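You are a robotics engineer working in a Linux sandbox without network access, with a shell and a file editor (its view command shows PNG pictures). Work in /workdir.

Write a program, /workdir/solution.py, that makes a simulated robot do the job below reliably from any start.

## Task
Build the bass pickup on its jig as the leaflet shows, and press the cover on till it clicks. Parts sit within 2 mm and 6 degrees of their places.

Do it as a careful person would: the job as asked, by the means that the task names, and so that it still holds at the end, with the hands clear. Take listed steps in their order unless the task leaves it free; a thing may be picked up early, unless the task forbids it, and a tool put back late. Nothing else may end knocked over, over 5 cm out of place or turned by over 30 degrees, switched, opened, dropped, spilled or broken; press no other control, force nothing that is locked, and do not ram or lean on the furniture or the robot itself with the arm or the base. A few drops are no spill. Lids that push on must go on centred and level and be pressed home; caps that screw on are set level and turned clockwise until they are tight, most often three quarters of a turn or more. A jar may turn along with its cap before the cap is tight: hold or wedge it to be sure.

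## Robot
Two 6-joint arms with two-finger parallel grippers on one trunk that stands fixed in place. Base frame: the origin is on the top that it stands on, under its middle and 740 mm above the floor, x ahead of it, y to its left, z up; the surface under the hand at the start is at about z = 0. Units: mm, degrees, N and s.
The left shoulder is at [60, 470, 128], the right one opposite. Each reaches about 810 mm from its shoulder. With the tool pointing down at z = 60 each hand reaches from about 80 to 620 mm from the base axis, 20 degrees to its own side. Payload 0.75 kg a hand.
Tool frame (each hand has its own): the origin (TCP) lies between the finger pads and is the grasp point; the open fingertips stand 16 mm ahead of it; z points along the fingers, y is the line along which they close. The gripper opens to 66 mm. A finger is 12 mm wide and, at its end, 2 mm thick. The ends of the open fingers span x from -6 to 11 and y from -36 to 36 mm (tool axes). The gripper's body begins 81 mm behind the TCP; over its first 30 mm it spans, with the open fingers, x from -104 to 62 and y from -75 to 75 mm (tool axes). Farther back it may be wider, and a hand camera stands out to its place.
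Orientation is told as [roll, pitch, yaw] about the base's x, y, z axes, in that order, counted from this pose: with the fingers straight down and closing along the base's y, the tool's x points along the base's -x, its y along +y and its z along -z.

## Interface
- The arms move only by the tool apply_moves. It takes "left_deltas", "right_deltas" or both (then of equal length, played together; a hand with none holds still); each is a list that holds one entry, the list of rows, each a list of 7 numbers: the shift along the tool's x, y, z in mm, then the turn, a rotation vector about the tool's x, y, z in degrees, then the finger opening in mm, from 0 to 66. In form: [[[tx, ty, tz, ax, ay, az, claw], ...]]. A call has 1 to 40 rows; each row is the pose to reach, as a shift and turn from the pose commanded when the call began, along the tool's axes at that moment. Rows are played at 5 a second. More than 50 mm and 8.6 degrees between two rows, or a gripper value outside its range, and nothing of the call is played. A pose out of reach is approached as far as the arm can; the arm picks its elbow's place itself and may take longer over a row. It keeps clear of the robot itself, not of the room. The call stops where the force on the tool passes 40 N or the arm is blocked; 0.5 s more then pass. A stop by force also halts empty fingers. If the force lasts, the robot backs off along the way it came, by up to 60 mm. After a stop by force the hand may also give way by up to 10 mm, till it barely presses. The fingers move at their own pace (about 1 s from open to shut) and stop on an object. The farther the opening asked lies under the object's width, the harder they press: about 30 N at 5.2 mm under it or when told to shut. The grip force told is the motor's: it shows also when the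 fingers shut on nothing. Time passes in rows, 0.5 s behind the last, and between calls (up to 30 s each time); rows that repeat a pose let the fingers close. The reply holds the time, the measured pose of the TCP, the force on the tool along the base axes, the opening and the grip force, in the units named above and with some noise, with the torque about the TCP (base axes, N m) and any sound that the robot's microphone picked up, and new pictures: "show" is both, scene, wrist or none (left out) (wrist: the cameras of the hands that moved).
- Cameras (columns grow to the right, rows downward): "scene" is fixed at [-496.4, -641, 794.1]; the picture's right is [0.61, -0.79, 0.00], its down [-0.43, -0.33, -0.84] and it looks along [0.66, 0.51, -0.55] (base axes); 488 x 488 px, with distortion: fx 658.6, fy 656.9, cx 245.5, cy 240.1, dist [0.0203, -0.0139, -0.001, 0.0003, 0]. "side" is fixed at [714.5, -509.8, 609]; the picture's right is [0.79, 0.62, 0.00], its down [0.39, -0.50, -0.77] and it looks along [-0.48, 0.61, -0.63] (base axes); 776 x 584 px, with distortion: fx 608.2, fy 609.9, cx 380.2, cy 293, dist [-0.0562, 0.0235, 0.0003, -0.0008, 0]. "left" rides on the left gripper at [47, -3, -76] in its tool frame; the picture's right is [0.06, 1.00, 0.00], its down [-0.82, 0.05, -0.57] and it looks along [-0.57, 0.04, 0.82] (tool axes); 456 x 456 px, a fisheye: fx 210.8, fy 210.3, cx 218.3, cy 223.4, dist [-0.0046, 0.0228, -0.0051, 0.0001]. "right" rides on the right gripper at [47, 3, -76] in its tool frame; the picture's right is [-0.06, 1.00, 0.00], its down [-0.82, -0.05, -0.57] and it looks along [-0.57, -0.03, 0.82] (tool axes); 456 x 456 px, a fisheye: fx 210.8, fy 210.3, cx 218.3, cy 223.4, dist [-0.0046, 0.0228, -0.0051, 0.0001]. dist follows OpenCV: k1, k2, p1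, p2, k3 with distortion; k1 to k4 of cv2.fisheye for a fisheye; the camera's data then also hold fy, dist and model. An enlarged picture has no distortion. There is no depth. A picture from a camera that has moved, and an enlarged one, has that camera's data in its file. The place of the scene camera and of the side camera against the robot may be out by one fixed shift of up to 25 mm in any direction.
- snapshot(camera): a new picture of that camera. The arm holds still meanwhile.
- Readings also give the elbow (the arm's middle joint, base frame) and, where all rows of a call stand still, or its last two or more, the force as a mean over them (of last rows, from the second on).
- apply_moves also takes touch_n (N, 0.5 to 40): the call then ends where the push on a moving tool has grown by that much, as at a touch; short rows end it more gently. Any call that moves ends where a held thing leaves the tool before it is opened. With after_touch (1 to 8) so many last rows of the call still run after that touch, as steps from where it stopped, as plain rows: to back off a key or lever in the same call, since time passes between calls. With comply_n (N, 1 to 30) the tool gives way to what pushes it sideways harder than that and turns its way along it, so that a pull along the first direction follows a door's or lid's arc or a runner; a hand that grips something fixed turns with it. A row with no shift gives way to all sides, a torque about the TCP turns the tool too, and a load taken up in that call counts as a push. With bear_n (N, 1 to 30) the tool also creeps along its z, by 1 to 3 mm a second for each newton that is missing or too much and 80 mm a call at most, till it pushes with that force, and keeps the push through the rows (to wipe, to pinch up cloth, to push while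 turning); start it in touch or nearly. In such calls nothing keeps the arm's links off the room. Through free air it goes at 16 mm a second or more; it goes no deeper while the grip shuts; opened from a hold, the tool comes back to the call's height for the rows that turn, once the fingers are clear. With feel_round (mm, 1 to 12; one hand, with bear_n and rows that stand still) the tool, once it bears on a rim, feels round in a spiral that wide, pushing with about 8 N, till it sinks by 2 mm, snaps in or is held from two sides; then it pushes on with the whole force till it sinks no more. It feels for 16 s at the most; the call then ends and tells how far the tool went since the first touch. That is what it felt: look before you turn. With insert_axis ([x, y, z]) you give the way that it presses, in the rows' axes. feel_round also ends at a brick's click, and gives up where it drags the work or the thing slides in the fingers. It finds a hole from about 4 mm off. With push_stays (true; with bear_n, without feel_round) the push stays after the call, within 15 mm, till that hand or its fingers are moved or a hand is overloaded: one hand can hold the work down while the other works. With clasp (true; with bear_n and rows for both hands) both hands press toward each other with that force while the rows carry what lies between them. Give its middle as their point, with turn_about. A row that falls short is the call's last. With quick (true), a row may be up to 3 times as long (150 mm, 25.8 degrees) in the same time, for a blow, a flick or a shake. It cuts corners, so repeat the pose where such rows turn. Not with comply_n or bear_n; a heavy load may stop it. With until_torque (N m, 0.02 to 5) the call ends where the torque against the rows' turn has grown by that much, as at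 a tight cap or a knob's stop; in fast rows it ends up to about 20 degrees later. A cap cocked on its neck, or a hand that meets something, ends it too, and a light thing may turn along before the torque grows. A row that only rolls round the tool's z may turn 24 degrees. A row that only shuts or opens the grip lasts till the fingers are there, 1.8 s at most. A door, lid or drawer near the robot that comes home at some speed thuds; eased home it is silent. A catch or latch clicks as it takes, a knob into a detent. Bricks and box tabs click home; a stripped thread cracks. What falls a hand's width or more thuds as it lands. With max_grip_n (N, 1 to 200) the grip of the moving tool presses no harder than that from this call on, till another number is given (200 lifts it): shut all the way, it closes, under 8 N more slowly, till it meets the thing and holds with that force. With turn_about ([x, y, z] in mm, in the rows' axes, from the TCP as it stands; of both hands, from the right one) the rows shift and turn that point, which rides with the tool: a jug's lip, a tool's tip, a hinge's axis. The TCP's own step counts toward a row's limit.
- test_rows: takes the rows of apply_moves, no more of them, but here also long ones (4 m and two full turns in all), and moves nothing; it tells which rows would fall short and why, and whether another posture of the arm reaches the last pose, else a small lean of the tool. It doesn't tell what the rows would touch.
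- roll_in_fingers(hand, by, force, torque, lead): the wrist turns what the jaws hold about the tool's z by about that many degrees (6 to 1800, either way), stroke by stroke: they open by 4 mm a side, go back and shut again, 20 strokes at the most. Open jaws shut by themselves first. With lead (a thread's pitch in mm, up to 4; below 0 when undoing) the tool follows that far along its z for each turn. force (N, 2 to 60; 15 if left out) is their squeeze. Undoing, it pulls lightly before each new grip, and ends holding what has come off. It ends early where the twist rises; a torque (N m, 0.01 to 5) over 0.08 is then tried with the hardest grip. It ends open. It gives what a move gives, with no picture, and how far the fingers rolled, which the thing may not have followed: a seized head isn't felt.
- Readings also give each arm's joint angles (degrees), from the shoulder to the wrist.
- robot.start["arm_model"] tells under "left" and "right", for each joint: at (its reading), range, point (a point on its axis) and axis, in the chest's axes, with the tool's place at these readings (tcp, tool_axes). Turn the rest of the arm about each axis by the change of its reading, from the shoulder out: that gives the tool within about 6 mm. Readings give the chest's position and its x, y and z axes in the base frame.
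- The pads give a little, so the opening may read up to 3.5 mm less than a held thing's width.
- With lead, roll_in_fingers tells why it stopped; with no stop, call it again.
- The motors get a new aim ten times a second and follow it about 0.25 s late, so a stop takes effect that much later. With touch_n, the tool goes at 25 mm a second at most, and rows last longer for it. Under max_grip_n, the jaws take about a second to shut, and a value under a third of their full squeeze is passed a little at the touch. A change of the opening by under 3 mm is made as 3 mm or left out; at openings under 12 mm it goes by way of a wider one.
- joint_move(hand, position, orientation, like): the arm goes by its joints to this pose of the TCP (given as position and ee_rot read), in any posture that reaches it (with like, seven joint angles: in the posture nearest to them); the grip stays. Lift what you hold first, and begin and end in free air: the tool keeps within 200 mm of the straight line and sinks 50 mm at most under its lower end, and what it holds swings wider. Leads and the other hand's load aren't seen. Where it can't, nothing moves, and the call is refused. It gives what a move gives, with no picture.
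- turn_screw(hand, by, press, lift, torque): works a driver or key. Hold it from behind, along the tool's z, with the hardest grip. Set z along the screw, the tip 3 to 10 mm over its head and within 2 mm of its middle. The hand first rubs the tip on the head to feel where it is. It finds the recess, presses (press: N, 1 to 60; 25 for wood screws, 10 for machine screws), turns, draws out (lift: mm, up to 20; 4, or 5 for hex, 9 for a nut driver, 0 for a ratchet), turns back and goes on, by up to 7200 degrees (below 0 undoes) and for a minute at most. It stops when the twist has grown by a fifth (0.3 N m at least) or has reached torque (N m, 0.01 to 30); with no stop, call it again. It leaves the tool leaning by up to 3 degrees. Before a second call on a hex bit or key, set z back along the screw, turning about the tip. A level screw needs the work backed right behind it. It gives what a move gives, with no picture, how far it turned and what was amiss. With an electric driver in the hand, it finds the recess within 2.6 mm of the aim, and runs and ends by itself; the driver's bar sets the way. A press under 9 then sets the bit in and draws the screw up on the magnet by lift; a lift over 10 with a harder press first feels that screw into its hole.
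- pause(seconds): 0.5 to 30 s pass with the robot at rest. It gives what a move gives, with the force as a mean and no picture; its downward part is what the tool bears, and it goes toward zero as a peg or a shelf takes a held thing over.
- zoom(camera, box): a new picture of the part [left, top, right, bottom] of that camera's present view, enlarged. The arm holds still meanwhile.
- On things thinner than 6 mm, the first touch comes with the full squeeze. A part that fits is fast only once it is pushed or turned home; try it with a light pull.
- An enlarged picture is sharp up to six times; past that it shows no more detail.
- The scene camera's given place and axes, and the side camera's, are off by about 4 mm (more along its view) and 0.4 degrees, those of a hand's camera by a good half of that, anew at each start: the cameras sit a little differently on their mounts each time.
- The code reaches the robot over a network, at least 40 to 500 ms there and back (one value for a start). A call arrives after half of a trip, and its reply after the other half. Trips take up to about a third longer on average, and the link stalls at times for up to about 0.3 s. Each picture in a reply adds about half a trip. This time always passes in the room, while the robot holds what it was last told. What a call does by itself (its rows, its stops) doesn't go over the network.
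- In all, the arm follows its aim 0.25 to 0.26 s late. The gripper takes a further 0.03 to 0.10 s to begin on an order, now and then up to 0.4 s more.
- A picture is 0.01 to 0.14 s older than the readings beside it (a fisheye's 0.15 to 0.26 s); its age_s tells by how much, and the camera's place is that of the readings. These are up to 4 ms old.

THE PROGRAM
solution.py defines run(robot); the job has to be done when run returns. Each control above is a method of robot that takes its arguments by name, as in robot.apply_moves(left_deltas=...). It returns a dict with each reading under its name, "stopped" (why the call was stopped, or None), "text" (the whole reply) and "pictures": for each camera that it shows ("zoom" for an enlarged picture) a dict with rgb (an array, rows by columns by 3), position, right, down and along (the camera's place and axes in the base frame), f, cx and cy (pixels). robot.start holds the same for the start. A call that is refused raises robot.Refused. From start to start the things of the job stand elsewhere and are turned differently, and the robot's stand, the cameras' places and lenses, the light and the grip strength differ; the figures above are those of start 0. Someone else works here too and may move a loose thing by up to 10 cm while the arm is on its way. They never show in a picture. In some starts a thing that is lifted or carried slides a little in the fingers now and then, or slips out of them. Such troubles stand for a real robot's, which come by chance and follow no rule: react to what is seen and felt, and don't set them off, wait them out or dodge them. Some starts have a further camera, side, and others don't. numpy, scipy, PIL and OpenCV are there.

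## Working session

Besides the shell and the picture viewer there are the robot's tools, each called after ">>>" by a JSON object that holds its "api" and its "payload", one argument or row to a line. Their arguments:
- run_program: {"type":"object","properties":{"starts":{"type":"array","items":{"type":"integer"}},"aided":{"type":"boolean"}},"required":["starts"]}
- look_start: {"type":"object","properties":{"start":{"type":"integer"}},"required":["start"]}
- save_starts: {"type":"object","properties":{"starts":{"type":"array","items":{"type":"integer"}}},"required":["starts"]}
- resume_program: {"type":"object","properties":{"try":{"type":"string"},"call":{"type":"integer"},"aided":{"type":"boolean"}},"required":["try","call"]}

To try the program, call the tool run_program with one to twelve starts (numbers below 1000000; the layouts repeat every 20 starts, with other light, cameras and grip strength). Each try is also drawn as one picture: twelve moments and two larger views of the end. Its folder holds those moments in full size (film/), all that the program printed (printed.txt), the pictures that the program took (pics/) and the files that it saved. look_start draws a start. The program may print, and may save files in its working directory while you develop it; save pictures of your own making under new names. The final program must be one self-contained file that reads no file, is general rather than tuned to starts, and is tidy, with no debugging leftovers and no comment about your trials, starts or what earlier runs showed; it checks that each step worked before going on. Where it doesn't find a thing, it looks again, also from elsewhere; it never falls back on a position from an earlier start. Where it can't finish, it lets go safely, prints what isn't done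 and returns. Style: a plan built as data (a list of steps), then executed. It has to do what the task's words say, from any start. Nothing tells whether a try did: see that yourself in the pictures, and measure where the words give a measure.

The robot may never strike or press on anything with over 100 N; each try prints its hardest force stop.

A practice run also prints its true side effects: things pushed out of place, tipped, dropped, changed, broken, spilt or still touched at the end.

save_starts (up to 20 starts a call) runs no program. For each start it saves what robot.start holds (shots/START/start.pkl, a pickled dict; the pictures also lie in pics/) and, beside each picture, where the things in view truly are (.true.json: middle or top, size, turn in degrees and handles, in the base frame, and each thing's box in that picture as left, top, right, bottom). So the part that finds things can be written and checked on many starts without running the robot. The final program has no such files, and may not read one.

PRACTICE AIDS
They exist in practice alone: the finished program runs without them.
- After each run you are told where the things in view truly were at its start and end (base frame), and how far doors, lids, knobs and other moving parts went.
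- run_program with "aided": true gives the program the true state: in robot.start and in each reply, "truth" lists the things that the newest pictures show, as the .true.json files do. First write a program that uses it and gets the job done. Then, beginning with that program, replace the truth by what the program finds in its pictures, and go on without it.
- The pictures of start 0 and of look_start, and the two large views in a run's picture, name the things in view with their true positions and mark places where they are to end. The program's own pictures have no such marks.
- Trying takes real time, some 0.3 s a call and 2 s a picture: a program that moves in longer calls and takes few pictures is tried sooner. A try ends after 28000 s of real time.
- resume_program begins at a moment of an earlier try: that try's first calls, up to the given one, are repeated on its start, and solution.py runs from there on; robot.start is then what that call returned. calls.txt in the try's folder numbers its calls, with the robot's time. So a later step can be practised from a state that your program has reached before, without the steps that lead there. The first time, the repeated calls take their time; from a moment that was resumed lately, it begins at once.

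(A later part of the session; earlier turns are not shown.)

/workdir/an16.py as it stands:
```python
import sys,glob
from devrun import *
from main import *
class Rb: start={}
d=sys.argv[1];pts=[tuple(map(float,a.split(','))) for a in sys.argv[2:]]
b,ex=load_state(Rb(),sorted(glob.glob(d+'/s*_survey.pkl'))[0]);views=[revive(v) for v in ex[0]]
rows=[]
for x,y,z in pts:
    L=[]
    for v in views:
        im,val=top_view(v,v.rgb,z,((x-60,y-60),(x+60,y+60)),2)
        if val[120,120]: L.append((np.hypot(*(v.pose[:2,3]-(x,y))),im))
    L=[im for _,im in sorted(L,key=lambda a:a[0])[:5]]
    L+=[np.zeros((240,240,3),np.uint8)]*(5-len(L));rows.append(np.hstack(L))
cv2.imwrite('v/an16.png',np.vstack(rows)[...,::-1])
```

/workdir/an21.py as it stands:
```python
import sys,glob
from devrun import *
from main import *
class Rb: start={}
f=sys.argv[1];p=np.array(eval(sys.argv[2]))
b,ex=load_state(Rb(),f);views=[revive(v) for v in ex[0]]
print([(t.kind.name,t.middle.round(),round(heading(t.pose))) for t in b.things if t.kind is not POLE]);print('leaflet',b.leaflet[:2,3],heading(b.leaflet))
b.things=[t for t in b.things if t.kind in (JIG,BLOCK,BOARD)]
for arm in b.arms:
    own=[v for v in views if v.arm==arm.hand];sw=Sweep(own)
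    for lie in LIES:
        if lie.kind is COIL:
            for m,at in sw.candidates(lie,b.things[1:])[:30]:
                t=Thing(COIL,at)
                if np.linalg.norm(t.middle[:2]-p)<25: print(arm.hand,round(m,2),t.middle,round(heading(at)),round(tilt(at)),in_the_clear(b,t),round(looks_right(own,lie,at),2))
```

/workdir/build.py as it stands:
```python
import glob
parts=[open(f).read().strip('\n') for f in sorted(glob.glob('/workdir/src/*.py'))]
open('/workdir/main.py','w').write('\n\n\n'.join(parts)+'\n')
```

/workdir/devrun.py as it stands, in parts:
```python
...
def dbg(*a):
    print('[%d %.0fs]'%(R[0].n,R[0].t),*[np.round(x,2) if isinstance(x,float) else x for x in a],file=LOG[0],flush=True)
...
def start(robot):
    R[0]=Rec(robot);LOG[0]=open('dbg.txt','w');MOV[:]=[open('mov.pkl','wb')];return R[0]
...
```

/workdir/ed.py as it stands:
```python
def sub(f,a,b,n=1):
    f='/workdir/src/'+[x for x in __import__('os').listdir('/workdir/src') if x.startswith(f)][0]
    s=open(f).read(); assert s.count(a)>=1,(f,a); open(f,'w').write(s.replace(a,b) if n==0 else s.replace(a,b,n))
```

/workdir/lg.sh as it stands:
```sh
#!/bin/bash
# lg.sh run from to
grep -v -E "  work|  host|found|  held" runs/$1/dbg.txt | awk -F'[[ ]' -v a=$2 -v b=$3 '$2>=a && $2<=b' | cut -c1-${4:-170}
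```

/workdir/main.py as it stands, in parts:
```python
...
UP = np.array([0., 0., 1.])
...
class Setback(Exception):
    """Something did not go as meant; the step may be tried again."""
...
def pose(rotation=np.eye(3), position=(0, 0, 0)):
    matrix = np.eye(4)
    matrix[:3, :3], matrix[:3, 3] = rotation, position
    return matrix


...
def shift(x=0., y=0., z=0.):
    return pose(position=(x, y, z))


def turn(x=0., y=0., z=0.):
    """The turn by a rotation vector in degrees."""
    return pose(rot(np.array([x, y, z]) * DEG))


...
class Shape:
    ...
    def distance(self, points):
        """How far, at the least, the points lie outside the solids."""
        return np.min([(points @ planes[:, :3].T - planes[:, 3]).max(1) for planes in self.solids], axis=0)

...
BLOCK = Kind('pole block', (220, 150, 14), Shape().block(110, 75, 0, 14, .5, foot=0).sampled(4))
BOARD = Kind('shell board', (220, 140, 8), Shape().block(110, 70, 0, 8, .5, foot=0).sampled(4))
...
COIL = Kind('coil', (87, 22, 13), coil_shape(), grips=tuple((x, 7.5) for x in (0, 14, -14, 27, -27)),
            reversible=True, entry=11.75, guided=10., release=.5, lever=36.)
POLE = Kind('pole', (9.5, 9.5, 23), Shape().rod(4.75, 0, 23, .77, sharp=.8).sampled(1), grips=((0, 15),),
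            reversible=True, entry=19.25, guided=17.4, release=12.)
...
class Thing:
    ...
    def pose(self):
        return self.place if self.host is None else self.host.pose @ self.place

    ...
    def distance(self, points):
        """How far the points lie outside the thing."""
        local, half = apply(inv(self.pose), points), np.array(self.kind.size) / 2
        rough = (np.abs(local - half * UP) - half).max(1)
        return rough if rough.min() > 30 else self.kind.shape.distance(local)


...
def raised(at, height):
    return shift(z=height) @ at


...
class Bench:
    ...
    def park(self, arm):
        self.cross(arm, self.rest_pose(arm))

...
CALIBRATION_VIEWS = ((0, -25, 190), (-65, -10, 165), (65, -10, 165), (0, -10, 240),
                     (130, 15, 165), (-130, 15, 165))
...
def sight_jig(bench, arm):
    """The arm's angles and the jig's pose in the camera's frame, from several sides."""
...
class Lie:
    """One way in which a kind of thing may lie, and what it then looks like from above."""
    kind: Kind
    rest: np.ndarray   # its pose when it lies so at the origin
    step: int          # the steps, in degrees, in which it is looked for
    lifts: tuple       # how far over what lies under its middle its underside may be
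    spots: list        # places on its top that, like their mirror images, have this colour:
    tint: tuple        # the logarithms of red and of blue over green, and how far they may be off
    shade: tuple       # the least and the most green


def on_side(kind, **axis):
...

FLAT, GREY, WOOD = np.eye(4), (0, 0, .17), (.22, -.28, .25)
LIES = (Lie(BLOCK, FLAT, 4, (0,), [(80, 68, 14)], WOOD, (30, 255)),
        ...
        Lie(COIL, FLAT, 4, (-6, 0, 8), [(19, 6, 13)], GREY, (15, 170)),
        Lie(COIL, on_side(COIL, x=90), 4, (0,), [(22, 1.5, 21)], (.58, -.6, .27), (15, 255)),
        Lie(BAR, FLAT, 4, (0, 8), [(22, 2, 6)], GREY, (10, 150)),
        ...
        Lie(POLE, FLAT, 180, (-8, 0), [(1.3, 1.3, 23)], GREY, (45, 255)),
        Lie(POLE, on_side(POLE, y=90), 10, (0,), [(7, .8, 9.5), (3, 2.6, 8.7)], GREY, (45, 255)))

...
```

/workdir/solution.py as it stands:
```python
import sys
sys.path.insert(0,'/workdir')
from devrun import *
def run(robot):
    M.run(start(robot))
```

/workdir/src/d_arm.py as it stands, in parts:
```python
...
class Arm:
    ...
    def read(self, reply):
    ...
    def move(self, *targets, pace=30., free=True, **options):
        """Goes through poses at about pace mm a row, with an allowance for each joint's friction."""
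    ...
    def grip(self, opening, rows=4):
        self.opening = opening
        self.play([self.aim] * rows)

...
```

View /workdir/v/an16.png

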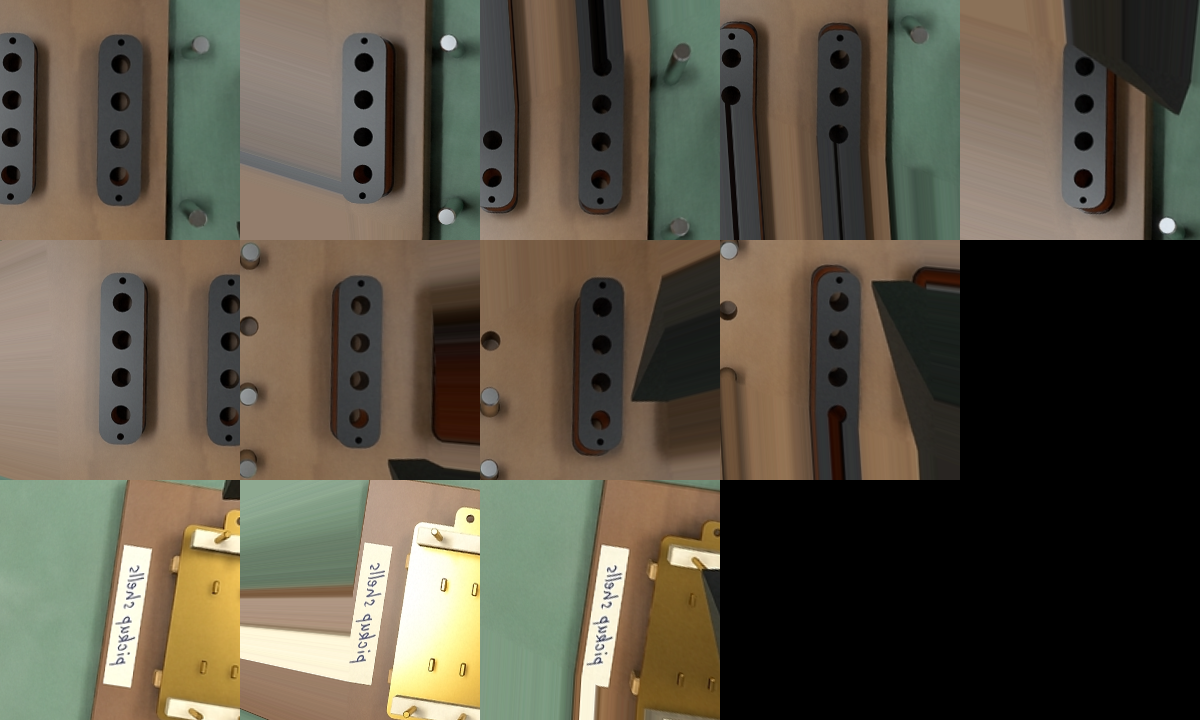

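```bash
cd /workdir; ls runs/*/s*_survey.pkl | awk -F/ '{print $2}' | uniq | tr '\n' ' '; python - <<'E'
from ed import sub
sub('h_', '''    if thing.kind is POLE:
        return all(other.distance(np.vstack([core[4:], core[4:] + 6 * UP])).min() > (4 if other.kind is POLE else 1.5) for other in bench.things)
    return all(other.distance(core).min() > 1.5 for other in bench.things)
''','''    if thing.kind is POLE:
        core = np.vstack([core[4:], core[4:] + 6 * UP])
        return all(other.distance(core).min() > (4 if other.kind is POLE else 1.5) for other in bench.things)
    return all(other.distance(core + 6 * UP * (other.kind in (BLOCK, BOARD))).min() > 1.5 for other in bench.things)
''')
sub('h_', '''            logs = np.log(inside + 10.)
''','''            if lie.kind is COIL and (inside[:, 0] > 250).mean() > .4:
                continue  # a glint tells nothing
            logs = np.log(inside + 10.)
''')
sub('h_', '''            tinted |= (inside[:, 0] > 250) & (lie.kind is COIL)  # copper glints white
''','')
E
python build.py
```

```text
017_start3 017_start5 018_start20 018_start23 018_start25 018_start28 020_start22 020_start26 020_start29 020_start30 020_start31 020_start32 020_start48 021_start14 021_start16 021_start19 021_start22 021_start26 021_start29 021_start33 021_start48 023_start17 023_start19 023_start21 023_start24 023_start27 023_start35 023_start38 023_start48 026_start100 026_start102 026_start103 026_start105 026_start106 026_start113 
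```

```bash
cd /workdir; export OMP_NUM_THREADS=1; (python det4.py runs/026_start{113,100,102,103,105,106} runs/023_start{17,19,21,24,27,35,38,48} > v/d1.txt 2>&1 &) ; timeout 570 python det4.py runs/020_start{22,26,29,30,31,32,48} runs/021_start{14,16,19,22,26,29,33} > v/d2.txt 2>&1; sleep 5; cat v/d1.txt v/d2.txt | cut -c1-220
```

```text
026_start113: | board .80 (0.51) | baseplate .38 (0.15) | cover .66 | coil .51 .51 | bar .60 (0.20) | pole .55 .55 .51 .51 .49 .35 .34 .27 (0.13) 27s
026_start100: | board .62 (0.37) | baseplate .40 (0.19) | cover .68 | coil .60 .57 | bar .63 | pole .60 .59 .57 .57 .55 .54 .51 .49 28s
026_start102: | block .45 (0.30) | baseplate .43 (0.17) | cover .68 | coil .61 .26 | bar .57 (0.40) | pole .60 .55 .55 .55 .48 .46 .46 .41 (0.17) 28s
026_start103: | block .58 (0.29) | baseplate .41 (0.16) | cover .52 (0.16) | coil .57 .47 (0.16) | bar .57 | pole .63 .61 .60 .58 .58 .50 .46 .41 29s
026_start105: | block .73 (0.45) | board .57 (0.37) | baseplate .34 (0.14) | cover .69 | coil .63 .55 | bar .59 (0.13) | pole .55 .55 .48 .47 .45 .45 .33 .27 30s
026_start106: | board .69 (0.41) | baseplate .32 (0.13) | cover .70 | coil .68 .59 (0.19) | bar .63 (0.13) | pole .55 .53 .51 .51 .50 .49 .49 .41 (0.19) 29s
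023_start17: | block .74 (0.25) | board .50 (0.36) | baseplate .29 (0.14) | cover .71 | coil .60 .59 | bar .61 (0.12) | pole .52 .52 .48 .48 .47 .47 .47 .37 (0.18) 26s
023_start19: | block .75 (0.38) | baseplate .32 (0.16) | cover .68 | coil .60 .58 (0.13) | bar .57 (0.21) | pole .57 .56 .54 .53 .50 .47 .47 .41 (0.20) 25s
023_start21: | block .71 (0.34) | board .81 (0.54) | baseplate .32 (0.13) | cover .67 | coil .66 .65 | bar .59 | pole .58 .57 .55 .52 .49 .41 .38 .33 (0.14) 26s
023_start24: | block .58 (0.32) | baseplate .38 (0.14) | cover .68 | coil .63 .58 (0.21) | bar .56 (0.18) | pole .60 .57 .56 .56 .56 .50 .49 .49 (0.12) 28s
023_start27: | board .63 (0.45) | baseplate .46 (0.20) | cover .65 | coil .69 .62 (0.14) | bar .60 (0.17) | pole .62 .60 .60 .58 .56 .53 .50 .44 (0.18) 25s
023_start35: | block .48 (0.40) | board .60 (0.41) | baseplate .45 (0.18) | cover .75 | coil .59 .56 | bar .63 | pole .60 .56 .56 .55 .54 .53 .50 .44 29s
023_start38: | board .64 (0.48) | baseplate .29 | cover .76 | coil .58 .53 (0.14) | bar .60 | pole .53 .53 .46 .46 .46 .45 .45 .39 28s
023_start48: | block .75 (0.39) | board .68 (0.47) | baseplate .40 (0.15) | cover .71 (0.12) | coil .63 .45 | bar .56 (0.15) | pole .59 .57 .53 .52 .48 .47 .42 .41 (0.19) 26s
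020_start22: | block .46 (0.27) | baseplate .39 (0.17) | cover .69 | coil .64 .23 | bar .56 (0.19) | pole .60 .59 .57 .56 .51 .50 .47 .42 (0.17) 30s
020_start26: | board .70 (0.41) | baseplate .40 (0.17) | cover .70 | coil .64 .57 (0.13) | bar .65 (0.15) | pole .50 .50 .48 .44 .43 .42 .39 .38 (0.14) 27s
020_start29: | block .70 (0.41) | baseplate .45 (0.21) | cover .52 | coil .65 .61 | bar .57 | pole .58 .58 .53 .52 .52 .52 .49 .46 (0.16) 28s
020_start30: | board .63 (0.45) | baseplate .47 (0.19) | cover .71 | coil .60 .47 (0.13) | bar .59 | pole .59 .57 .54 .54 .52 .52 .51 .47 (0.16) 30s
020_start31: | block .76 (0.40) | board .52 (0.45) | baseplate .40 | cover .61 | coil .66 .63 | bar .60 | pole .56 .55 .50 .49 .47 .47 .44 .42 (0.13) 31s
020_start32: | block .61 (0.28) | board .65 (0.41) | baseplate .37 | cover .61 | coil .51 .44 | bar .61 (0.20) | pole .52 .45 .41X .41 .40 .36 .35 .29 (0.25) 27s
020_start48: | block .75 (0.37) | board .65 (0.47) | baseplate .43 (0.13) | cover .71 (0.13) | coil .62 .42 (0.19) | bar .58 | pole .59 .57 .55 .54 .53 .52 .51 .46 (0.15) 24s
021_start14: | block .73 (0.29) | baseplate .31 (0.13) | cover .71 | coil .59 .55 | bar .59 | pole .60 .60 .58 .57 .55 .55 .53 .43 (0.12) 26s
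021_start16: | block .68 (0.30) | board .49 (0.34) | baseplate .30 (0.14) | cover .73 | coil .51 .49 | bar .64 | pole .50 .47 .44 .44 .43 .42 .41 .37 (0.13) 27s
021_start19: | block .73 (0.34) | baseplate .32 (0.16) | cover .72 | coil .61 .59 | bar .57 | pole .58 .57 .57 .55 .52 .45 .43 .42 (0.17) 28s
021_start22: | block .45 (0.24) | baseplate .38 (0.15) | cover .64 | coil .62 .24 (0.16) | bar .58 (0.16) | pole .61 .58 .57 .53 .50 .48 .46 .40 (0.18) 26s
021_start26: | board .72 (0.42) | baseplate .39 (0.15) | cover .76 | coil .65 .60 (0.13) | bar .64 (0.18) | pole .55 .51 .50 .48 .47 .43 .42 .42 (0.16) 27s
021_start29: | block .70 (0.38) | baseplate .46 (0.21) | cover .52 | coil .65 .62 | bar .57 | pole .58 .57 .57 .52 .51 .51 .49 .47 (0.15) 28s
021_start33: | board .77 (0.49) | baseplate .31 | cover .65 | coil .51 .48 (0.12) | bar .57 (0.16) | pole .56 .53 .50 .47 .44 .40 .40 .28 (0.13) 27s
```

```bash
cd /workdir; python an16.py runs/026_start102 88,-78,20; cp v/an16.png v/a.png; python an16.py runs/021_start22 88,-78,20; python -c "
import cv2,numpy as np
cv2.imwrite('v/an16.png',np.vstack([cv2.imread('v/a.png'),cv2.imread('v/an16.png')]))"; python an21.py runs/026_start102/s0107_survey.pkl 88,-78;  python an21.py $(ls runs/021_start22/s*_survey.pkl | head -1) 88,-78
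```

```text
[('jig', array([223.,  40.,  17.]), 91), ('pole block', array([ 224., -165.,    7.]), 0), ('shell board', array([235., 228.,   4.]), 0), ('baseplate', array([180., 228.,  25.]), 90), ('cover', array([292., 231.,  18.]), 90), ('coil', array([274., -94.,  21.]), -2), ('coil', array([ 89., -78.,   9.]), 96), ('ferrite bar', array([240., 228.,  19.]), 90)]
leaflet [378.  48.] 1.5
right 0.28 [ 97.  -77.   14.5] 96 0 True 0.38
right 0.26 [ 91.  -78.   14.5] 96 0 True 1.0
right 0.64 [104. -79.  11.] 96 90 True 0.0
right 0.62 [ 92. -79.  11.] 96 90 True 0.25
right 0.37 [ 80. -80.  11.] 96 90 True 0.0
[('jig', array([224.,  40.,  17.]), 91), ('pole block', array([ 224., -165.,    7.]), 0), ('shell board', array([235., 228.,   4.]), 0), ('baseplate', array([180., 228.,  25.]), 90), ('cover', array([292., 230.,  18.]), 90), ('coil', array([ 91., -79.,   9.]), 96), ('coil', array([274., -94.,  22.]), -2), ('ferrite bar', array([240., 228.,  18.]), 90)]
leaflet [378.  52.] 1.5
right 0.27 [ 90.  -80.    6.5] 96 0 True 0.88
right 0.27 [ 98.  -79.   14.5] 96 0 True 0.17
right 0.64 [104. -78.  11.] 96 90 True 0.0
right 0.63 [ 92. -79.  11.] 96 90 True 0.0
right 0.37 [ 80. -79.  11.] 96 90 True 0.0
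```

View /workdir/v/an16.png

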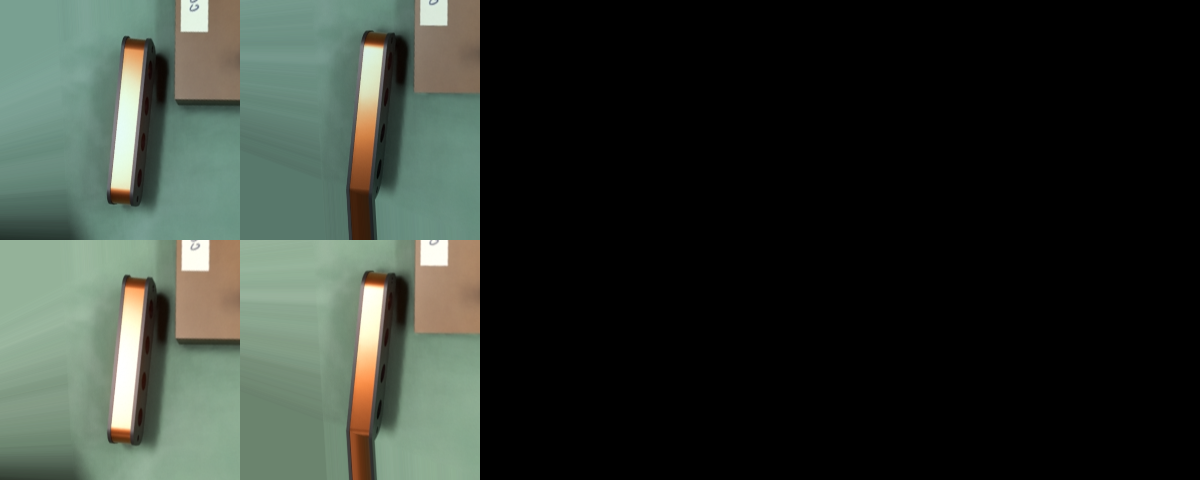

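```bash
cd /workdir; python - <<'E'
from ed import sub
sub('h_', '''            if lie.kind is COIL and (inside[:, 0] > 250).mean() > .4:
                continue  # a glint tells nothing
            logs = np.log(inside + 10.)
            tinted = np.linalg.norm(logs[:, ::2] - logs[:, 1:2] - lie.tint[:2], axis=1) < lie.tint[2]
            lit = (inside[:, 1] >= lie.shade[0]) & (inside[:, 1] <= lie.shade[1])
            contrast = np.log(outside + 10.) - np.median(logs[tinted & lit] if (tinted & lit).any() else logs, axis=0)
            alike = (np.ptp(contrast, axis=1) < .13) & (np.abs(contrast[:, 1]) < .3)
            votes.append(min(len(lie.spots) * np.mean(tinted & lit), 1) * np.clip(1.4 - 3 * alike.mean(), 0, 1))
''','''            logs = np.log(inside + 10.)
            right = np.linalg.norm(logs[:, ::2] - logs[:, 1:2] - lie.tint[:2], axis=1) < lie.tint[2]
            right &= (inside[:, 1] >= lie.shade[0]) & (inside[:, 1] <= lie.shade[1])
            contrast = np.log(outside + 10.) - np.median(logs[right] if right.any() else logs, axis=0)
            alike = (np.ptp(contrast, axis=1) < .13) & (np.abs(contrast[:, 1]) < .3)
            if lie.tint is COPPER and right.mean() > .08:
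                right |= inside[:, 1] > 180  # copper glints white, but never all over
            votes.append(min(right.mean() / lie.enough, 1) * np.clip(1.4 - 3 * alike.mean(), 0, 1))
''')
sub('h_','''    shade: tuple       # the least and the most green
''','''    shade: tuple       # the least and the most green
    enough: float = 1  # the share of the spots that has to show it
''')
sub('h_',"FLAT, GREY, WOOD = np.eye(4), (0, 0, .17), (.22, -.28, .25)","FLAT = np.eye(4)\nGREY, WOOD, COPPER = (0, 0, .17), (.22, -.28, .25), (.58, -.6, .27)")
sub('h_',"[(22, 1.5, 21)], (.58, -.6, .27), (15, 255))","[(x, 1.5, 21) for x in (5, 15, 25, 35, 39)], COPPER, (15, 255))")
sub('h_',"(3, 2.6, 8.7)], GREY, (45, 255))","(3, 2.6, 8.7)], GREY, (45, 255), .5)")
E
python build.py; export OMP_NUM_THREADS=1; (python det4.py runs/026_start{113,102,103,105,106} runs/023_start{19,24,27} > v/d1.txt 2>&1 &) ; timeout 570 python det4.py runs/020_start{22,26,48} runs/021_start{22,26,33} runs/017_start5 runs/018_start25 > v/d2.txt 2>&1; sleep 15; cat v/d1.txt v/d2.txt | sed -E 's/\| (block|board|baseplate|cover|bar) [^|]*//g' | cut -c1-220; python an21.py runs/026_start102/s0107_survey.pkl 88,-78;  python an21.py $(ls runs/021_start22/s*_survey.pkl | head -1) 88,-78
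```

```text
026_start113: | coil .51 .51 | pole .55 .55 .51 .51 .49 .35 .34 .27 (0.13) 26s
026_start102: | coil .61 .59 | pole .60 .55 .55 .55 .48 .46 .46 .41 (0.17) 24s
026_start103: | coil .57 .47 (0.16) | pole .63 .61 .60 .58 .58 .50 .46 .41 28s
026_start105: | coil .61 .55 | pole .55 .55 .48 .47 .45 .45 .33 .27 29s
026_start106: | coil .64 .59 (0.14) | pole .55 .53 .51 .51 .50 .49 .49 .41 (0.19) 29s
023_start19: | coil .60 .58 (0.14) | pole .57 .56 .54 .53 .50 .47 .47 .41 (0.20) 28s
023_start24: | coil .63 .58 | pole .60 .57 .56 .56 .56 .50 .49 .49 (0.12) 27s
023_start27: | coil .69 .62 | pole .62 .60 .60 .58 .56 .53 .50 .44 (0.18) 29s
020_start22: | coil .64 .59 | pole .60 .59 .57 .56 .51 .50 .47 .42 (0.17) 28s
020_start26: | coil .62 .57 (0.13) | pole .50 .50 .48 .44 .43 .42 .39 .38 (0.14) 26s
020_start48: | coil .62 .42 | pole .59 .57 .55 .54 .53 .52 .51 .46 (0.15) 26s
021_start22: | coil .62 .61 | pole .61 .58 .57 .53 .50 .48 .46 .40 (0.18) 29s
021_start26: | coil .63 .60 (0.13) | pole .55 .51 .50 .48 .47 .43 .42 .42 (0.16) 28s
021_start33: | coil .51 .48 (0.12) | pole .56 .53 .50 .47 .44 .40 .40 .28 (0.13) 26s
017_start5: | coil .68 .56 | pole .58 .56 .55 .53 .53 .49 .39 .27 25s
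018_start25: | coil .66 .56 (0.12) | pole .56 .56 .54 .52 .51 .36 .36 .29 (0.18) 26s
[('jig', array([223.,  40.,  17.]), 91), ('pole block', array([ 224., -165.,    7.]), 0), ('shell board', array([235., 228.,   4.]), 0), ('baseplate', array([180., 228.,  25.]), 90), ('cover', array([292., 231.,  18.]), 90), ('coil', array([274., -94.,  21.]), -2), ('coil', array([ 89., -78.,   9.]), 96), ('ferrite bar', array([240., 228.,  19.]), 90)]
leaflet [378.  48.] 1.5
right 0.28 [ 97.  -77.   14.5] 96 0 True 0.38
right 0.26 [ 91.  -78.   14.5] 96 0 True 1.0
right 0.64 [104. -79.  11.] 96 90 True 0.0
right 0.62 [ 92. -79.  11.] 96 90 True 0.95
right 0.37 [ 80. -80.  11.] 96 90 True 0.0
[('jig', array([224.,  40.,  17.]), 91), ('pole block', array([ 224., -165.,    7.]), 0), ('shell board', array([235., 228.,   4.]), 0), ('baseplate', array([180., 228.,  25.]), 90), ('cover', array([292., 230.,  18.]), 90), ('coil', array([ 91., -79.,   9.]), 96), ('coil', array([274., -94.,  22.]), -2), ('ferrite bar', array([240., 228.,  18.]), 90)]
leaflet [378.  52.] 1.5
right 0.27 [ 90.  -80.    6.5] 96 0 True 0.88
right 0.27 [ 98.  -79.   14.5] 96 0 True 0.12
right 0.64 [104. -78.  11.] 96 90 True 0.0
right 0.63 [ 92. -79.  11.] 96 90 True 0.97
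right 0.37 [ 80. -79.  11.] 96 90 True 0.0
```

```bash
cd /workdir; ./lg.sh 026_start102 107 120 200; ./lg.sh 026_start102 176 190 200; ./lg.sh 026_start102 265 295 160; grep "found base" runs/026_start102/dbg.txt; grep -l "left the tool" runs/*/printed.txt
```

```text
[107 221s] PLAN baseplate left cost 0.0 final True tool [0.  0.  3.5 0.  0.  0. ] open 61 from [179.99 228.29  25.39] to [223.23  40.33  26.  ]
[110 259s] measure baseplate 0.81 [-1.11  0.4   0.   -0.35  0.08 -0.06]
[113 265s] at grasp [ 0.06  0.15 -0.66 -0.23  0.04 -0.19]
[114 267s] closed 50.2 [-0.15  0.35  0.05 -0.12  0.13 -0.29]
[116 272s] !! stopped in row 7 (left hand): the held thing left the tool; the commanded pose is now the measured one ['t: 271.8', "left joints allow a turn about the tool's z of: [290.0, -50.0]", 'sto
[116 272s] SETBACK baseplate on the jig the left arm did not get there: stopped in row 7 (left hand): the held thing left the tool; the commanded pose is now the measured one
[176 376s] PLAN baseplate left cost 0.0 final True tool [0.  0.  3.5 0.  0.  0. ] open 61 from [187.84 203.33  25.02] to [223.23  40.33  26.  ]
[179 413s] measure baseplate 0.86 [-0.85  0.32  0.97 -0.34 -0.22 -0.3 ]
[185 423s] at grasp [-0.09  0.56  0.2  -0.11 -0.04  0.14]
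[186 425s] closed 50.2 [-0.57 -0.22  0.11  0.09 -0.16 -0.26]
[187 427s] !! stopped in row 6 (left hand): the held thing left the tool; the commanded pose is now the measured one ['t: 427.0', "left joints allow a turn about the tool's z of: [300.0, -40.0]", 'sto
[187 427s] SETBACK baseplate on the jig the left arm did not get there: stopped in row 6 (left hand): the held thing left the tool; the commanded pose is now the measured one
[190 433s] cross left 13.21 3
[265 573s] PLAN baseplate left cost 0.0 final True tool [0.  0.  3.5 0.  0.  0. ] open 61 from [187.53 205.36  25.36] to [223.23  40.33  26.  ]
[265 573s] cross right 11.12 0
[268 610s] measure baseplate 0.86 [-1.04  0.31  0.01 -0.52 -0.23  0.05]
[271 616s] at grasp [ 0.13 -0.54  0.    0.21  0.02 -0.39]
[272 618s] closed 50.2 [-0.42 -0.29  0.89  0.   -0.07 -0.29]
[276 627s] sight [ 1.94  1.05 28.61 -0.01  0.11  0.21] F [ 0.9 -1.8  2.6]
[279 630s] sight [ 0.75  0.17 11.37 -0.02  0.08 -0.26] F [  3.4 -11.6  -2.1]
[281 633s] sight [-0.18  0.06  2.55 -0.31  0.3  -0.12] F [-0.6 -2.1  1.7]
[281 633s] IN baseplate
[281 633s] release 1.0
[287 642s] CHECK baseplate 0.82 [-0.23 -0.24 -0.08  0.12 -0.18 -0.15]
[287 642s] DONE baseplate on the jig
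[287 642s] PLAN ferrite bar left cost 0.0 final True tool [ 0.   0.  -1.5  0.   0.   0. ] open 22 from [240.02 228.77  18.35] to [223.9   40.42  28.16]
[289 650s] measure ferrite bar 0.61 [-0.7   0.85 -0.03  0.    0.02  0.57]
[292 655s] at grasp [-0.42  0.38  0.33  0.08  0.01 -0.09]
[293 657s] closed 10.9 [-0.82  0.68  0.92 -0.13 -0.18 -0.08]
[107 221s] found baseplate 0.43 [180. 228.  26.] 0.0 True
[107 221s] found baseplate 0.17 [180. 207.  26.] 0.0 False
[107 221s] found baseplate 0.15 [180. 242.  26.] 0.0 False
[107 221s] found baseplate 0.15 [180. 251.  26.] 0.0 False
[176 376s] found baseplate 0.4 [188. 203.  26.] 0.0 True
[176 376s] found baseplate 0.15 [192. 212.  26.] 0.0 False
[176 376s] found baseplate 0.14 [183. 192.  26.] 0.0 False
[265 573s] found baseplate 0.44 [188. 206.  26.] 0.0 True
[265 573s] found baseplate 0.16 [183. 195.  26.] 0.0 False
runs/018_start25/printed.txt
runs/021_start22/printed.txt
runs/026_start102/printed.txt
```

```bash
cd /workdir; cat runs/0{18,19,20,21,22,23,24,25,26}_*/printed.txt | sed -E 's/^[^:]*: //' | cut -c1-90 | sort | uniq -c | sort -rn | head -30; grep -l "badwork" -r runs/02*/dbg.txt; ls runs/02*/*badwork* 2>/dev/null
```

```text
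     41 the right arm has no free way
     29 The pickup is built and its cover has clicked home.
     13 the coil is not where it was seen
     12 the pole cannot be made out in the fingers
     10 the fingers did not get the coil
      8 the coil does not lie on its seat
      6 the right arm was stopped: stopped in row 2 (right hand): the arm was blocked (arm near th
      6 the pole is not where it was seen
      5 the fingers did not get the pole
      3 no loose coil is to be seen
      2 the jig was seen from too few sides
      2 the ferrite bar does not go onto its seat
      2 pole 4 in coil 2; cover over the coils; pressing the cover home
      2 pole 3 in coil 1; pole 4 in coil 1; pole 1 in coil 2; pole 2 in coil 2; pole 3 in coil 2; 
      2 coil 2 on its pins; pole 1 in coil 1; pole 2 in coil 1; pole 3 in coil 1; pole 4 in coil 1
      1 the right arm was stopped: stopped in row 7 (right hand): the held thing left the tool; th
      1 the right arm was stopped: stopped in row 3 (right hand): the force on the tool passed its
      1 the right arm did not get there: stopped in row 7 (right hand): the held thing left the to
      1 the left arm did not get there: stopped in row 7 (left hand): the held thing left the tool
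      1 the left arm did not get there: stopped in row 6 (left hand): the held thing left the tool
      1 the baseplate does not go onto its seat
      1 row 7 steps farther than a row can; nothing moved
      1 row 6 steps farther than a row can; nothing moved
      1 pole 2 in coil 2; pole 3 in coil 2; pole 4 in coil 2; cover over the coils; pressing the c
      1 finding the jig; baseplate on the jig; ferrite bar between the lugs; coil 1 on its pins; c
      1 depth 6 r 2 mean [0.61 0.36 1.03] std [0.77 1.55 0.11] F [ 0.3  -0.86  3.61]
      1 depth 6 r 1.3 mean [ 1.11 -0.09  0.96] std [1.12 1.36 0.14] F [ 0.29 -1.47  2.76]
      1 depth 6 r 0.7 mean [0.36 0.26 0.04] std [0.27 0.87 0.12] F [ 0.56 -2.07  2.39]
      1 depth 4 r 2 mean [ 0.1  -0.61  1.03] std [0.82 2.29 0.08] F [ 0.27 -1.51  1.71]
      1 depth 3 r 1.3 mean [0.66 0.06 0.17] std [0.76 1.53 0.08] F [ 0.17 -1.61  0.63]
```

```bash
cd /workdir; for r in 018_start25 021_start22; do grep -B4 "left the tool" runs/$r/dbg.txt | cut -c1-170; done; cat > an22.py <<'E'
# slides in the fingers: change of held pose between sightings
import re,glob,sys
for f in sorted(glob.glob('runs/02[1-9]*/dbg.txt')):
    out=[];name=''
    for l in open(f):
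        if 'PLAN' in l: name=l.split()[3]
        m=re.search(r' held ([\d.]+) \[(.*)\] f',l)
        if m:
            d=list(map(float,m.group(2).split()))
            if max(map(abs,d[:3]))>2.6 or max(map(abs,d[3:]))>4: out.append((l.split()[0][1:],name,m.group(1),[round(x) for x in d]))
    print(f[5:-8],out[:6])
E
python an22.py | cut -c1-260
```

```text
[173 385s] PLAN coil right cost 33.77 final False tool [  0.   -5.   -6.5 -90.   -0.   -0. ] open 23 from [ 370.26 -262.79    9.89] to [ 153.22 -120.      7.78]
[176 401s] measure coil 0.83 [ 0.9   0.22 -0.13  3.32  0.02 -1.96]
[180 410s] at grasp [ 0.17  0.42  0.11 -0.02 -0.01 -0.05]
[181 412s] closed 12.4 [ 0.82 -0.23  0.06  0.19  0.18  0.06]
[182 415s] !! stopped in row 7 (right hand): the held thing left the tool; the commanded pose is now the measured one ['t: 414.8', "right joints allow a turn about the to
[182 415s] SETBACK coil 2 on its pins the right arm was stopped: stopped in row 7 (right hand): the held thing left the tool; the commanded pose is now the measured one
[181 397s] cross right 14.03 7
[183 406s] measure coil 0.88 [ 1.04 -0.93 -0.22  0.23  0.47 -1.83]
[186 411s] at grasp [-0.18 -0.44 -0.55  0.07 -0.16  0.07]
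[187 414s] closed 12.5 [-0.01  0.75  0.55 -0.22 -0.04  0.07]
[188 416s] !! stopped in row 7 (right hand): the held thing left the tool; the commanded pose is now the measured one ['t: 415.8', "right joints allow a turn about the to
[188 416s] SETBACK coil 2 on its pins the right arm did not get there: stopped in row 7 (right hand): the held thing left the tool; the commanded pose is now the measured
021_start14 [('228', 'pole', '0.64', [-2, 0, 1, 0, 4, 0])]
021_start16 [('122', 'baseplate', '0.81', [0, 0, -4, 0, 0, 0])]
021_start19 [('326', 'pole', '0.39', [-4, -1, 2, -3, -11, 0]), ('326', 'pole', '0.41', [-5, -1, 2, -3, -11, 0]), ('330', 'pole', '0.42', [-3, -1, 2, -3, -10, 0]), ('330', 'pole', '0.43', [-11, 0, 4, 0, 8, 0]), ('334', 'pole', '0.42', [-3, -1, 2, -3, -11, 0]), 
021_start22 [('150', 'ferrite', '0.91', [2, 0, 3, 0, 1, 0])]
021_start26 []
021_start29 [('143', 'ferrite', '0.86', [2, 0, 3, 0, 6, 0])]
021_start33 []
021_start48 []
022_start48 []
023_start17 [('191', 'coil', '0.91', [1, 0, 3, 0, 0, -1])]
023_start19 [('480', 'pole', '0.88', [2, 0, 0, -1, -4, 0])]
023_start21 []
023_start24 []
023_start27 []
023_start35 []
023_start38 [('306', 'pole', '0.69', [0, 0, -1, 0, 6, 0]), ('392', 'pole', '0.68', [1, 0, 1, 0, -4, 0]), ('409', 'cover', '0.89', [1, 0, -3, 0, 0, 0])]
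023_start48 []
024_start17 []
026_start100 []
026_start102 [('582', 'cover', '0.95', [1, 0, -3, 0, 0, 0])]
026_start103 []
026_start105 []
026_start106 []
026_start113 []
```

```bash
cd /workdir; python - <<'E'
from ed import sub
sub('g_','''def sight_jig(bench, arm):
''','''def sight_jig(bench, arm, views):
''')
sub('g_',"in CALIBRATION_VIEWS:","in views:")
sub('g_','''            sightings.append((arm, arm.angles, inv(arm.tool @ arm.mount) @ at))
    return''','''            sightings.append((arm, arm.angles, inv(arm.tool @ arm.mount) @ at))
    bench.park(arm)
    return''')
sub('g_','''    sightings = []
    for arm in bench.arms:
        sightings += sight_jig(bench, arm)
        bench.park(arm)
''','''    sightings = [sighting for arm in bench.arms for sighting in sight_jig(bench, arm, CALIBRATION_VIEWS)]
    sightings += sight_jig(bench, bench.arms[0], CALIBRATION_VIEWS[:1])  # disagrees if the jig was moved
''')
E
python build.py
cat > faults.py <<'E'
import sys,os,re
sys.path.insert(0,'/workdir')
from devrun import *
S=int(re.search(r'start(\d+)',os.getcwd()).group(1))
exec(open('/workdir/faultlist.py').read())
F=list(FAULTS.get(S,[]))
_carry=M.carry_out;_sight=M.sight;cur=[None]
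def carry(bench,step,*a,**k):
    cur[0]=step.title
    for f in list(F):
        if f[0]=='jig' and step.title.startswith(f[1]):
            F.remove(f);bench.jig.pose=M.shift(*f[2][:2])@bench.jig.pose@M.turn(z=f[2][2]);dbg('FAULT',f)
    return _carry(bench,step,*a,**k)
def sight(bench,arm,*a,**k):
    for f in list(F):
        if f[0]=='drop' and cur[0].startswith(f[1]):
            F.remove(f);dbg('FAULT',f);arm.move(M.shift(*f[2])@arm.tool);arm.grip(min(arm.width+14,66),6);arm.move(M.raised(arm.tool,25));arm.grip(0.,7)
            raise M.Setback('injected drop')
    return _sight(bench,arm,*a,**k)
M.carry_out=carry;M.sight=sight
def run(robot):
    M.run(start(robot))
E
cat > faultlist.py <<'E'
FAULTS={201:[('jig','baseplate',(50,-35,15)),('jig','coil 2',(-30,60,-25)),('jig','pole 2 in coil 1',(12,15,5)),('jig','cover',(19,0,0)),('jig','pressing',(40,40,20))],
204:[('drop','pole 1 in coil 1',(8,5,0)),('drop','pole 2 in coil 2',(-12,9,0))],
207:[('drop','baseplate',(9,12,0)),('drop','coil 1',(6,-5,0))],
215:[('drop','ferrite',(5,9,0)),('drop','cover',(10,6,0))]}
E
cp faults.py solution.py
```

```text
(no output)
```

>>> {"api": "run_program", "payload": {
  "starts": [201,204,207,215]
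}}

```text
start 201: the program ran to its end; ended at 1197 s after 594 calls; force stops 0; side effects: none; picture: runs/027_start201/film.png
truly, at the start (base frame, mm): pickup jig middle [302.0, 42.0, 17.0], turned -82.0 degrees; brass baseplate middle [267.0, 238.0, 26.0], turned -89.0 degrees; ferrite bar middle [327.0, 239.0, 19.0], turned -89.0 degrees; copper coil middle [292.0, -104.0, 21.0], turned 29.0 degrees; copper coil middle [417.0, -111.0, 21.0], turned 85.0 degrees; steel pole middle [379.0, -77.0, 12.0], turned 17.0 degrees; steel pole middle [438.0, -255.0, 12.0], turned 14.0 degrees; steel pole middle [209.0, -82.0, 12.0], turned -80.0 degrees; steel pole middle [250.0, -219.0, 18.0], turned -90.0 degrees; steel pole middle [376.0, -249.0, 12.0], turned 120.0 degrees; steel pole middle [343.0, -250.0, 12.0], turned -50.0 degrees; steel pole middle [292.0, -183.0, 18.0], turned -90.0 degrees; steel pole middle [292.0, -219.0, 18.0], turned -90.0 degrees; pickup cover middle [395.0, 239.0, 19.0], turned -89.0 degrees; pole block middle [320.0, -165.0, 7.0], turned -90.0 degrees; pickup leaflet middle [563.0, 40.0, 133.0], turned -95.0 degrees
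truly, at the end (base frame, mm): pickup jig middle [302.0, 42.0, 17.0], turned -82.0 degrees; brass baseplate middle [302.0, 42.0, 36.0], turned 98.0 degrees; ferrite bar middle [302.0, 42.0, 31.0], turned 98.0 degrees; copper coil middle [291.0, 40.0, 41.0], turned 99.0 degrees; copper coil middle [314.0, 43.0, 41.0], turned 98.0 degrees; steel pole middle [292.0, 31.0, 40.0], turned 23.0 degrees; steel pole middle [309.0, 71.0, 40.0], turned 85.0 degrees; steel pole middle [295.0, 12.0, 40.0], turned 55.0 degrees; steel pole middle [318.0, 15.0, 40.0], turned -19.0 degrees; steel pole middle [312.0, 52.0, 40.0], turned 66.0 degrees; steel pole middle [315.0, 33.0, 40.0], turned -61.0 degrees; steel pole middle [289.0, 49.0, 40.0], turned 9.0 degrees; steel pole middle [286.0, 68.0, 40.0], turned -22.0 degrees; pickup cover middle [185.0, 60.0, 11.0], turned -180.0 degrees; shell board middle [322.0, 239.0, 8.0], turned -90.0 degrees; pole block middle [320.0, -167.0, 7.0], turned -89.0 degrees
cover over the coils: the jig is nowhere to be seen
cover over the coils: the jig is nowhere to be seen
cover over the coils: the jig is nowhere to be seen
cover over the coils: the jig is nowhere to be seen
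cover over the coils: the jig is nowhere to be seen
cover over the coils: the jig is nowhere to be seen
Not done: cover over the coils; pressing the cover home

start 204: the program ran to its end; ended at 956 s after 456 calls; force stops 0; side effects: none; picture: runs/027_start204/film.png
truly, at the start (base frame, mm): pickup jig middle [210.0, 76.0, 17.0], turned 12.0 degrees; brass baseplate middle [215.0, 240.0, 26.0], turned -90.0 degrees; ferrite bar middle [275.0, 240.0, 19.0], turned -90.0 degrees; copper coil middle [321.0, -134.0, 21.0], turned -50.0 degrees; copper coil middle [347.0, -236.0, 21.0], turned -98.0 degrees; steel pole middle [378.0, -77.0, 12.0], turned -20.0 degrees; steel pole middle [385.0, -187.0, 12.0], turned 153.0 degrees; steel pole middle [145.0, -186.0, 12.0], turned 108.0 degrees; steel pole middle [300.0, -73.0, 12.0], turned 160.0 degrees; steel pole middle [242.0, -111.0, 18.0], turned -90.0 degrees; steel pole middle [242.0, -147.0, 18.0], turned -90.0 degrees; steel pole middle [242.0, -183.0, 18.0], turned -90.0 degrees; steel pole middle [237.0, -246.0, 12.0], turned 30.0 degrees; pickup cover middle [346.0, 301.0, 19.0], turned 42.0 degrees; pole block middle [270.0, -165.0, 7.0], turned -90.0 degrees; pickup leaflet middle [529.0, 55.0, 133.0], turned -90.0 degrees
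truly, at the end (base frame, mm): pickup jig middle [210.0, 76.0, 17.0], turned 12.0 degrees; brass baseplate middle [210.0, 76.0, 36.0], turned -168.0 degrees; ferrite bar middle [210.0, 76.0, 31.0], turned -168.0 degrees; copper coil middle [208.0, 88.0, 41.0], turned -168.0 degrees; copper coil middle [213.0, 65.0, 41.0], turned -168.0 degrees; steel pole middle [218.0, 90.0, 40.0], turned 1.0 degrees; steel pole middle [385.0, -187.0, 12.0], turned 153.0 degrees; steel pole middle [208.0, 57.0, 52.0], turned 7.0 degrees; steel pole middle [180.0, 82.0, 40.0], turned -111.0 degrees; steel pole middle [199.0, 86.0, 40.0], turned -30.0 degrees; steel pole middle [236.0, 94.0, 40.0], turned -17.0 degrees; steel pole middle [185.0, 59.0, 40.0], turned -17.0 degrees; steel pole middle [237.0, -246.0, 12.0], turned 30.0 degrees; pickup cover middle [346.0, 301.0, 19.0], turned 42.0 degrees; shell board middle [270.0, 240.0, 8.0], turned -90.0 degrees; pole block middle [270.0, -166.0, 7.0], turned -90.0 degrees
pole 1 in coil 1: injected drop
pole 2 in coil 2: injected drop
pole 2 in coil 2: the left arm has no free way
pole 2 in coil 2: the left arm has no free way
pole 2 in coil 2: the left arm has no free way
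pole 2 in coil 2: the left arm has no free way
pole 2 in coil 2: the left arm has no free way
Not done: pole 2 in coil 2; pole 3 in coil 2; pole 4 in coil 2; cover over the coils; pressing the cover home

start 207: the program ran to its end; ended at 1450 s after 697 calls; force stops 0; side effects: none; picture: runs/027_start207/film.png
truly, at the start (base frame, mm): pickup jig middle [349.0, 45.0, 17.0], turned 33.0 degrees; brass baseplate middle [252.0, 238.0, 26.0], turned -90.0 degrees; ferrite bar middle [312.0, 237.0, 19.0], turned -90.0 degrees; copper coil middle [371.0, -193.0, 21.0], turned 65.0 degrees; copper coil middle [428.0, -209.0, 21.0], turned 88.0 degrees; steel pole middle [250.0, -111.0, 18.0], turned -90.0 degrees; steel pole middle [199.0, -242.0, 12.0], turned -23.0 degrees; steel pole middle [339.0, -83.0, 12.0], turned 75.0 degrees; steel pole middle [362.0, -267.0, 12.0], turned 17.0 degrees; steel pole middle [292.0, -111.0, 18.0], turned -90.0 degrees; steel pole middle [292.0, -147.0, 18.0], turned -90.0 degrees; steel pole middle [292.0, -183.0, 18.0], turned -90.0 degrees; steel pole middle [292.0, -219.0, 18.0], turned -90.0 degrees; pickup cover middle [391.0, 265.0, 19.0], turned 78.0 degrees; pole block middle [320.0, -165.0, 7.0], turned -90.0 degrees; pickup leaflet middle [568.0, 0.0, 133.0], turned -90.0 degrees
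truly, at the end (base frame, mm): pickup jig middle [348.0, 46.0, 17.0], turned 32.0 degrees; brass baseplate middle [348.0, 46.0, 36.0], turned -148.0 degrees; ferrite bar middle [349.0, 47.0, 31.0], turned -148.0 degrees; copper coil middle [342.0, 55.0, 41.0], turned 32.0 degrees; copper coil middle [354.0, 36.0, 41.0], turned 32.0 degrees; steel pole middle [362.0, 41.0, 40.0], turned -27.0 degrees; steel pole middle [365.0, 70.0, 40.0], turned -131.0 degrees; steel pole middle [330.0, 21.0, 40.0], turned -133.0 degrees; steel pole middle [350.0, 60.0, 40.0], turned -104.0 degrees; steel pole middle [346.0, 31.0, 40.0], turned -26.0 degrees; steel pole middle [378.0, 51.0, 40.0], turned 153.0 degrees; steel pole middle [318.0, 40.0, 40.0], turned -56.0 degrees; steel pole middle [333.0, 50.0, 40.0], turned -27.0 degrees; pickup cover middle [348.0, 46.0, 39.0], turned -148.0 degrees; shell board middle [307.0, 237.0, 8.0], turned -90.0 degrees; pole block middle [320.0, -167.0, 7.0], turned -90.0 degrees
baseplate on the jig: injected drop
coil 1 on its pins: injected drop
coil 1 on its pins: the coil is not where it was seen
The pickup is built and its cover has clicked home.

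start 215: the program ran to its end; ended at 510 s after 245 calls; force stops 0; side effects: none; picture: runs/027_start215/film.png
truly, at the start (base frame, mm): pickup jig middle [263.0, 21.0, 17.0], turned 5.0 degrees; brass baseplate middle [216.0, 212.0, 26.0], turned -72.0 degrees; ferrite bar middle [273.0, 231.0, 19.0], turned -72.0 degrees; copper coil middle [298.0, -165.0, 21.0], turned -90.0 degrees; copper coil middle [334.0, -235.0, 21.0], turned 176.0 degrees; steel pole middle [145.0, -87.0, 12.0], turned -59.0 degrees; steel pole middle [142.0, -170.0, 12.0], turned 130.0 degrees; steel pole middle [245.0, -79.0, 12.0], turned -178.0 degrees; steel pole middle [200.0, -219.0, 18.0], turned -90.0 degrees; steel pole middle [242.0, -111.0, 18.0], turned -90.0 degrees; steel pole middle [242.0, -147.0, 18.0], turned -90.0 degrees; steel pole middle [242.0, -183.0, 18.0], turned -90.0 degrees; steel pole middle [254.0, -248.0, 12.0], turned -162.0 degrees; pickup cover middle [337.0, 253.0, 19.0], turned -72.0 degrees; pole block middle [270.0, -165.0, 7.0], turned -90.0 degrees; pickup leaflet middle [516.0, 71.0, 133.0], turned -92.0 degrees
truly, at the end (base frame, mm): pickup jig middle [263.0, 21.0, 17.0], turned 5.0 degrees; brass baseplate middle [263.0, 21.0, 36.0], turned 5.0 degrees; ferrite bar middle [262.0, 33.0, 32.0], turned 3.0 degrees; copper coil middle [298.0, -165.0, 21.0], turned -90.0 degrees; copper coil middle [334.0, -235.0, 21.0], turned 176.0 degrees; steel pole middle [145.0, -87.0, 12.0], turned -59.0 degrees; steel pole middle [142.0, -170.0, 12.0], turned 130.0 degrees; steel pole middle [245.0, -79.0, 12.0], turned -178.0 degrees; steel pole middle [200.0, -219.0, 18.0], turned -90.0 degrees; steel pole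 middle [242.0, -111.0, 18.0], turned -90.0 degrees; steel pole middle [242.0, -147.0, 18.0], turned -90.0 degrees; steel pole middle [242.0, -183.0, 18.0], turned -90.0 degrees; steel pole middle [254.0, -248.0, 12.0], turned -162.0 degrees; pickup cover middle [337.0, 253.0, 19.0], turned -72.0 degrees; shell board middle [268.0, 229.0, 8.0], turned -72.0 degrees; pole block middle [270.0, -165.0, 7.0], turned -90.0 degrees
ferrite bar between the lugs: injected drop
ferrite bar between the lugs: no loose ferrite bar is to be seen
ferrite bar between the lugs: the left arm has no free way
ferrite bar between the lugs: the left arm has no free way
ferrite bar between the lugs: the left arm has no free way
ferrite bar between the lugs: the left arm has no free way
Not done: ferrite bar between the lugs; coil 1 on its pins; coil 2 on its pins; pole 1 in coil 1; pole 2 in coil 1; pole 3 in coil 1; pole 4 in coil 1; pole 1 in coil 2; pole 2 in coil 2; pole 3 in coil 2; pole 4 in coil 2; cover over the coils; pressing the cover home
```

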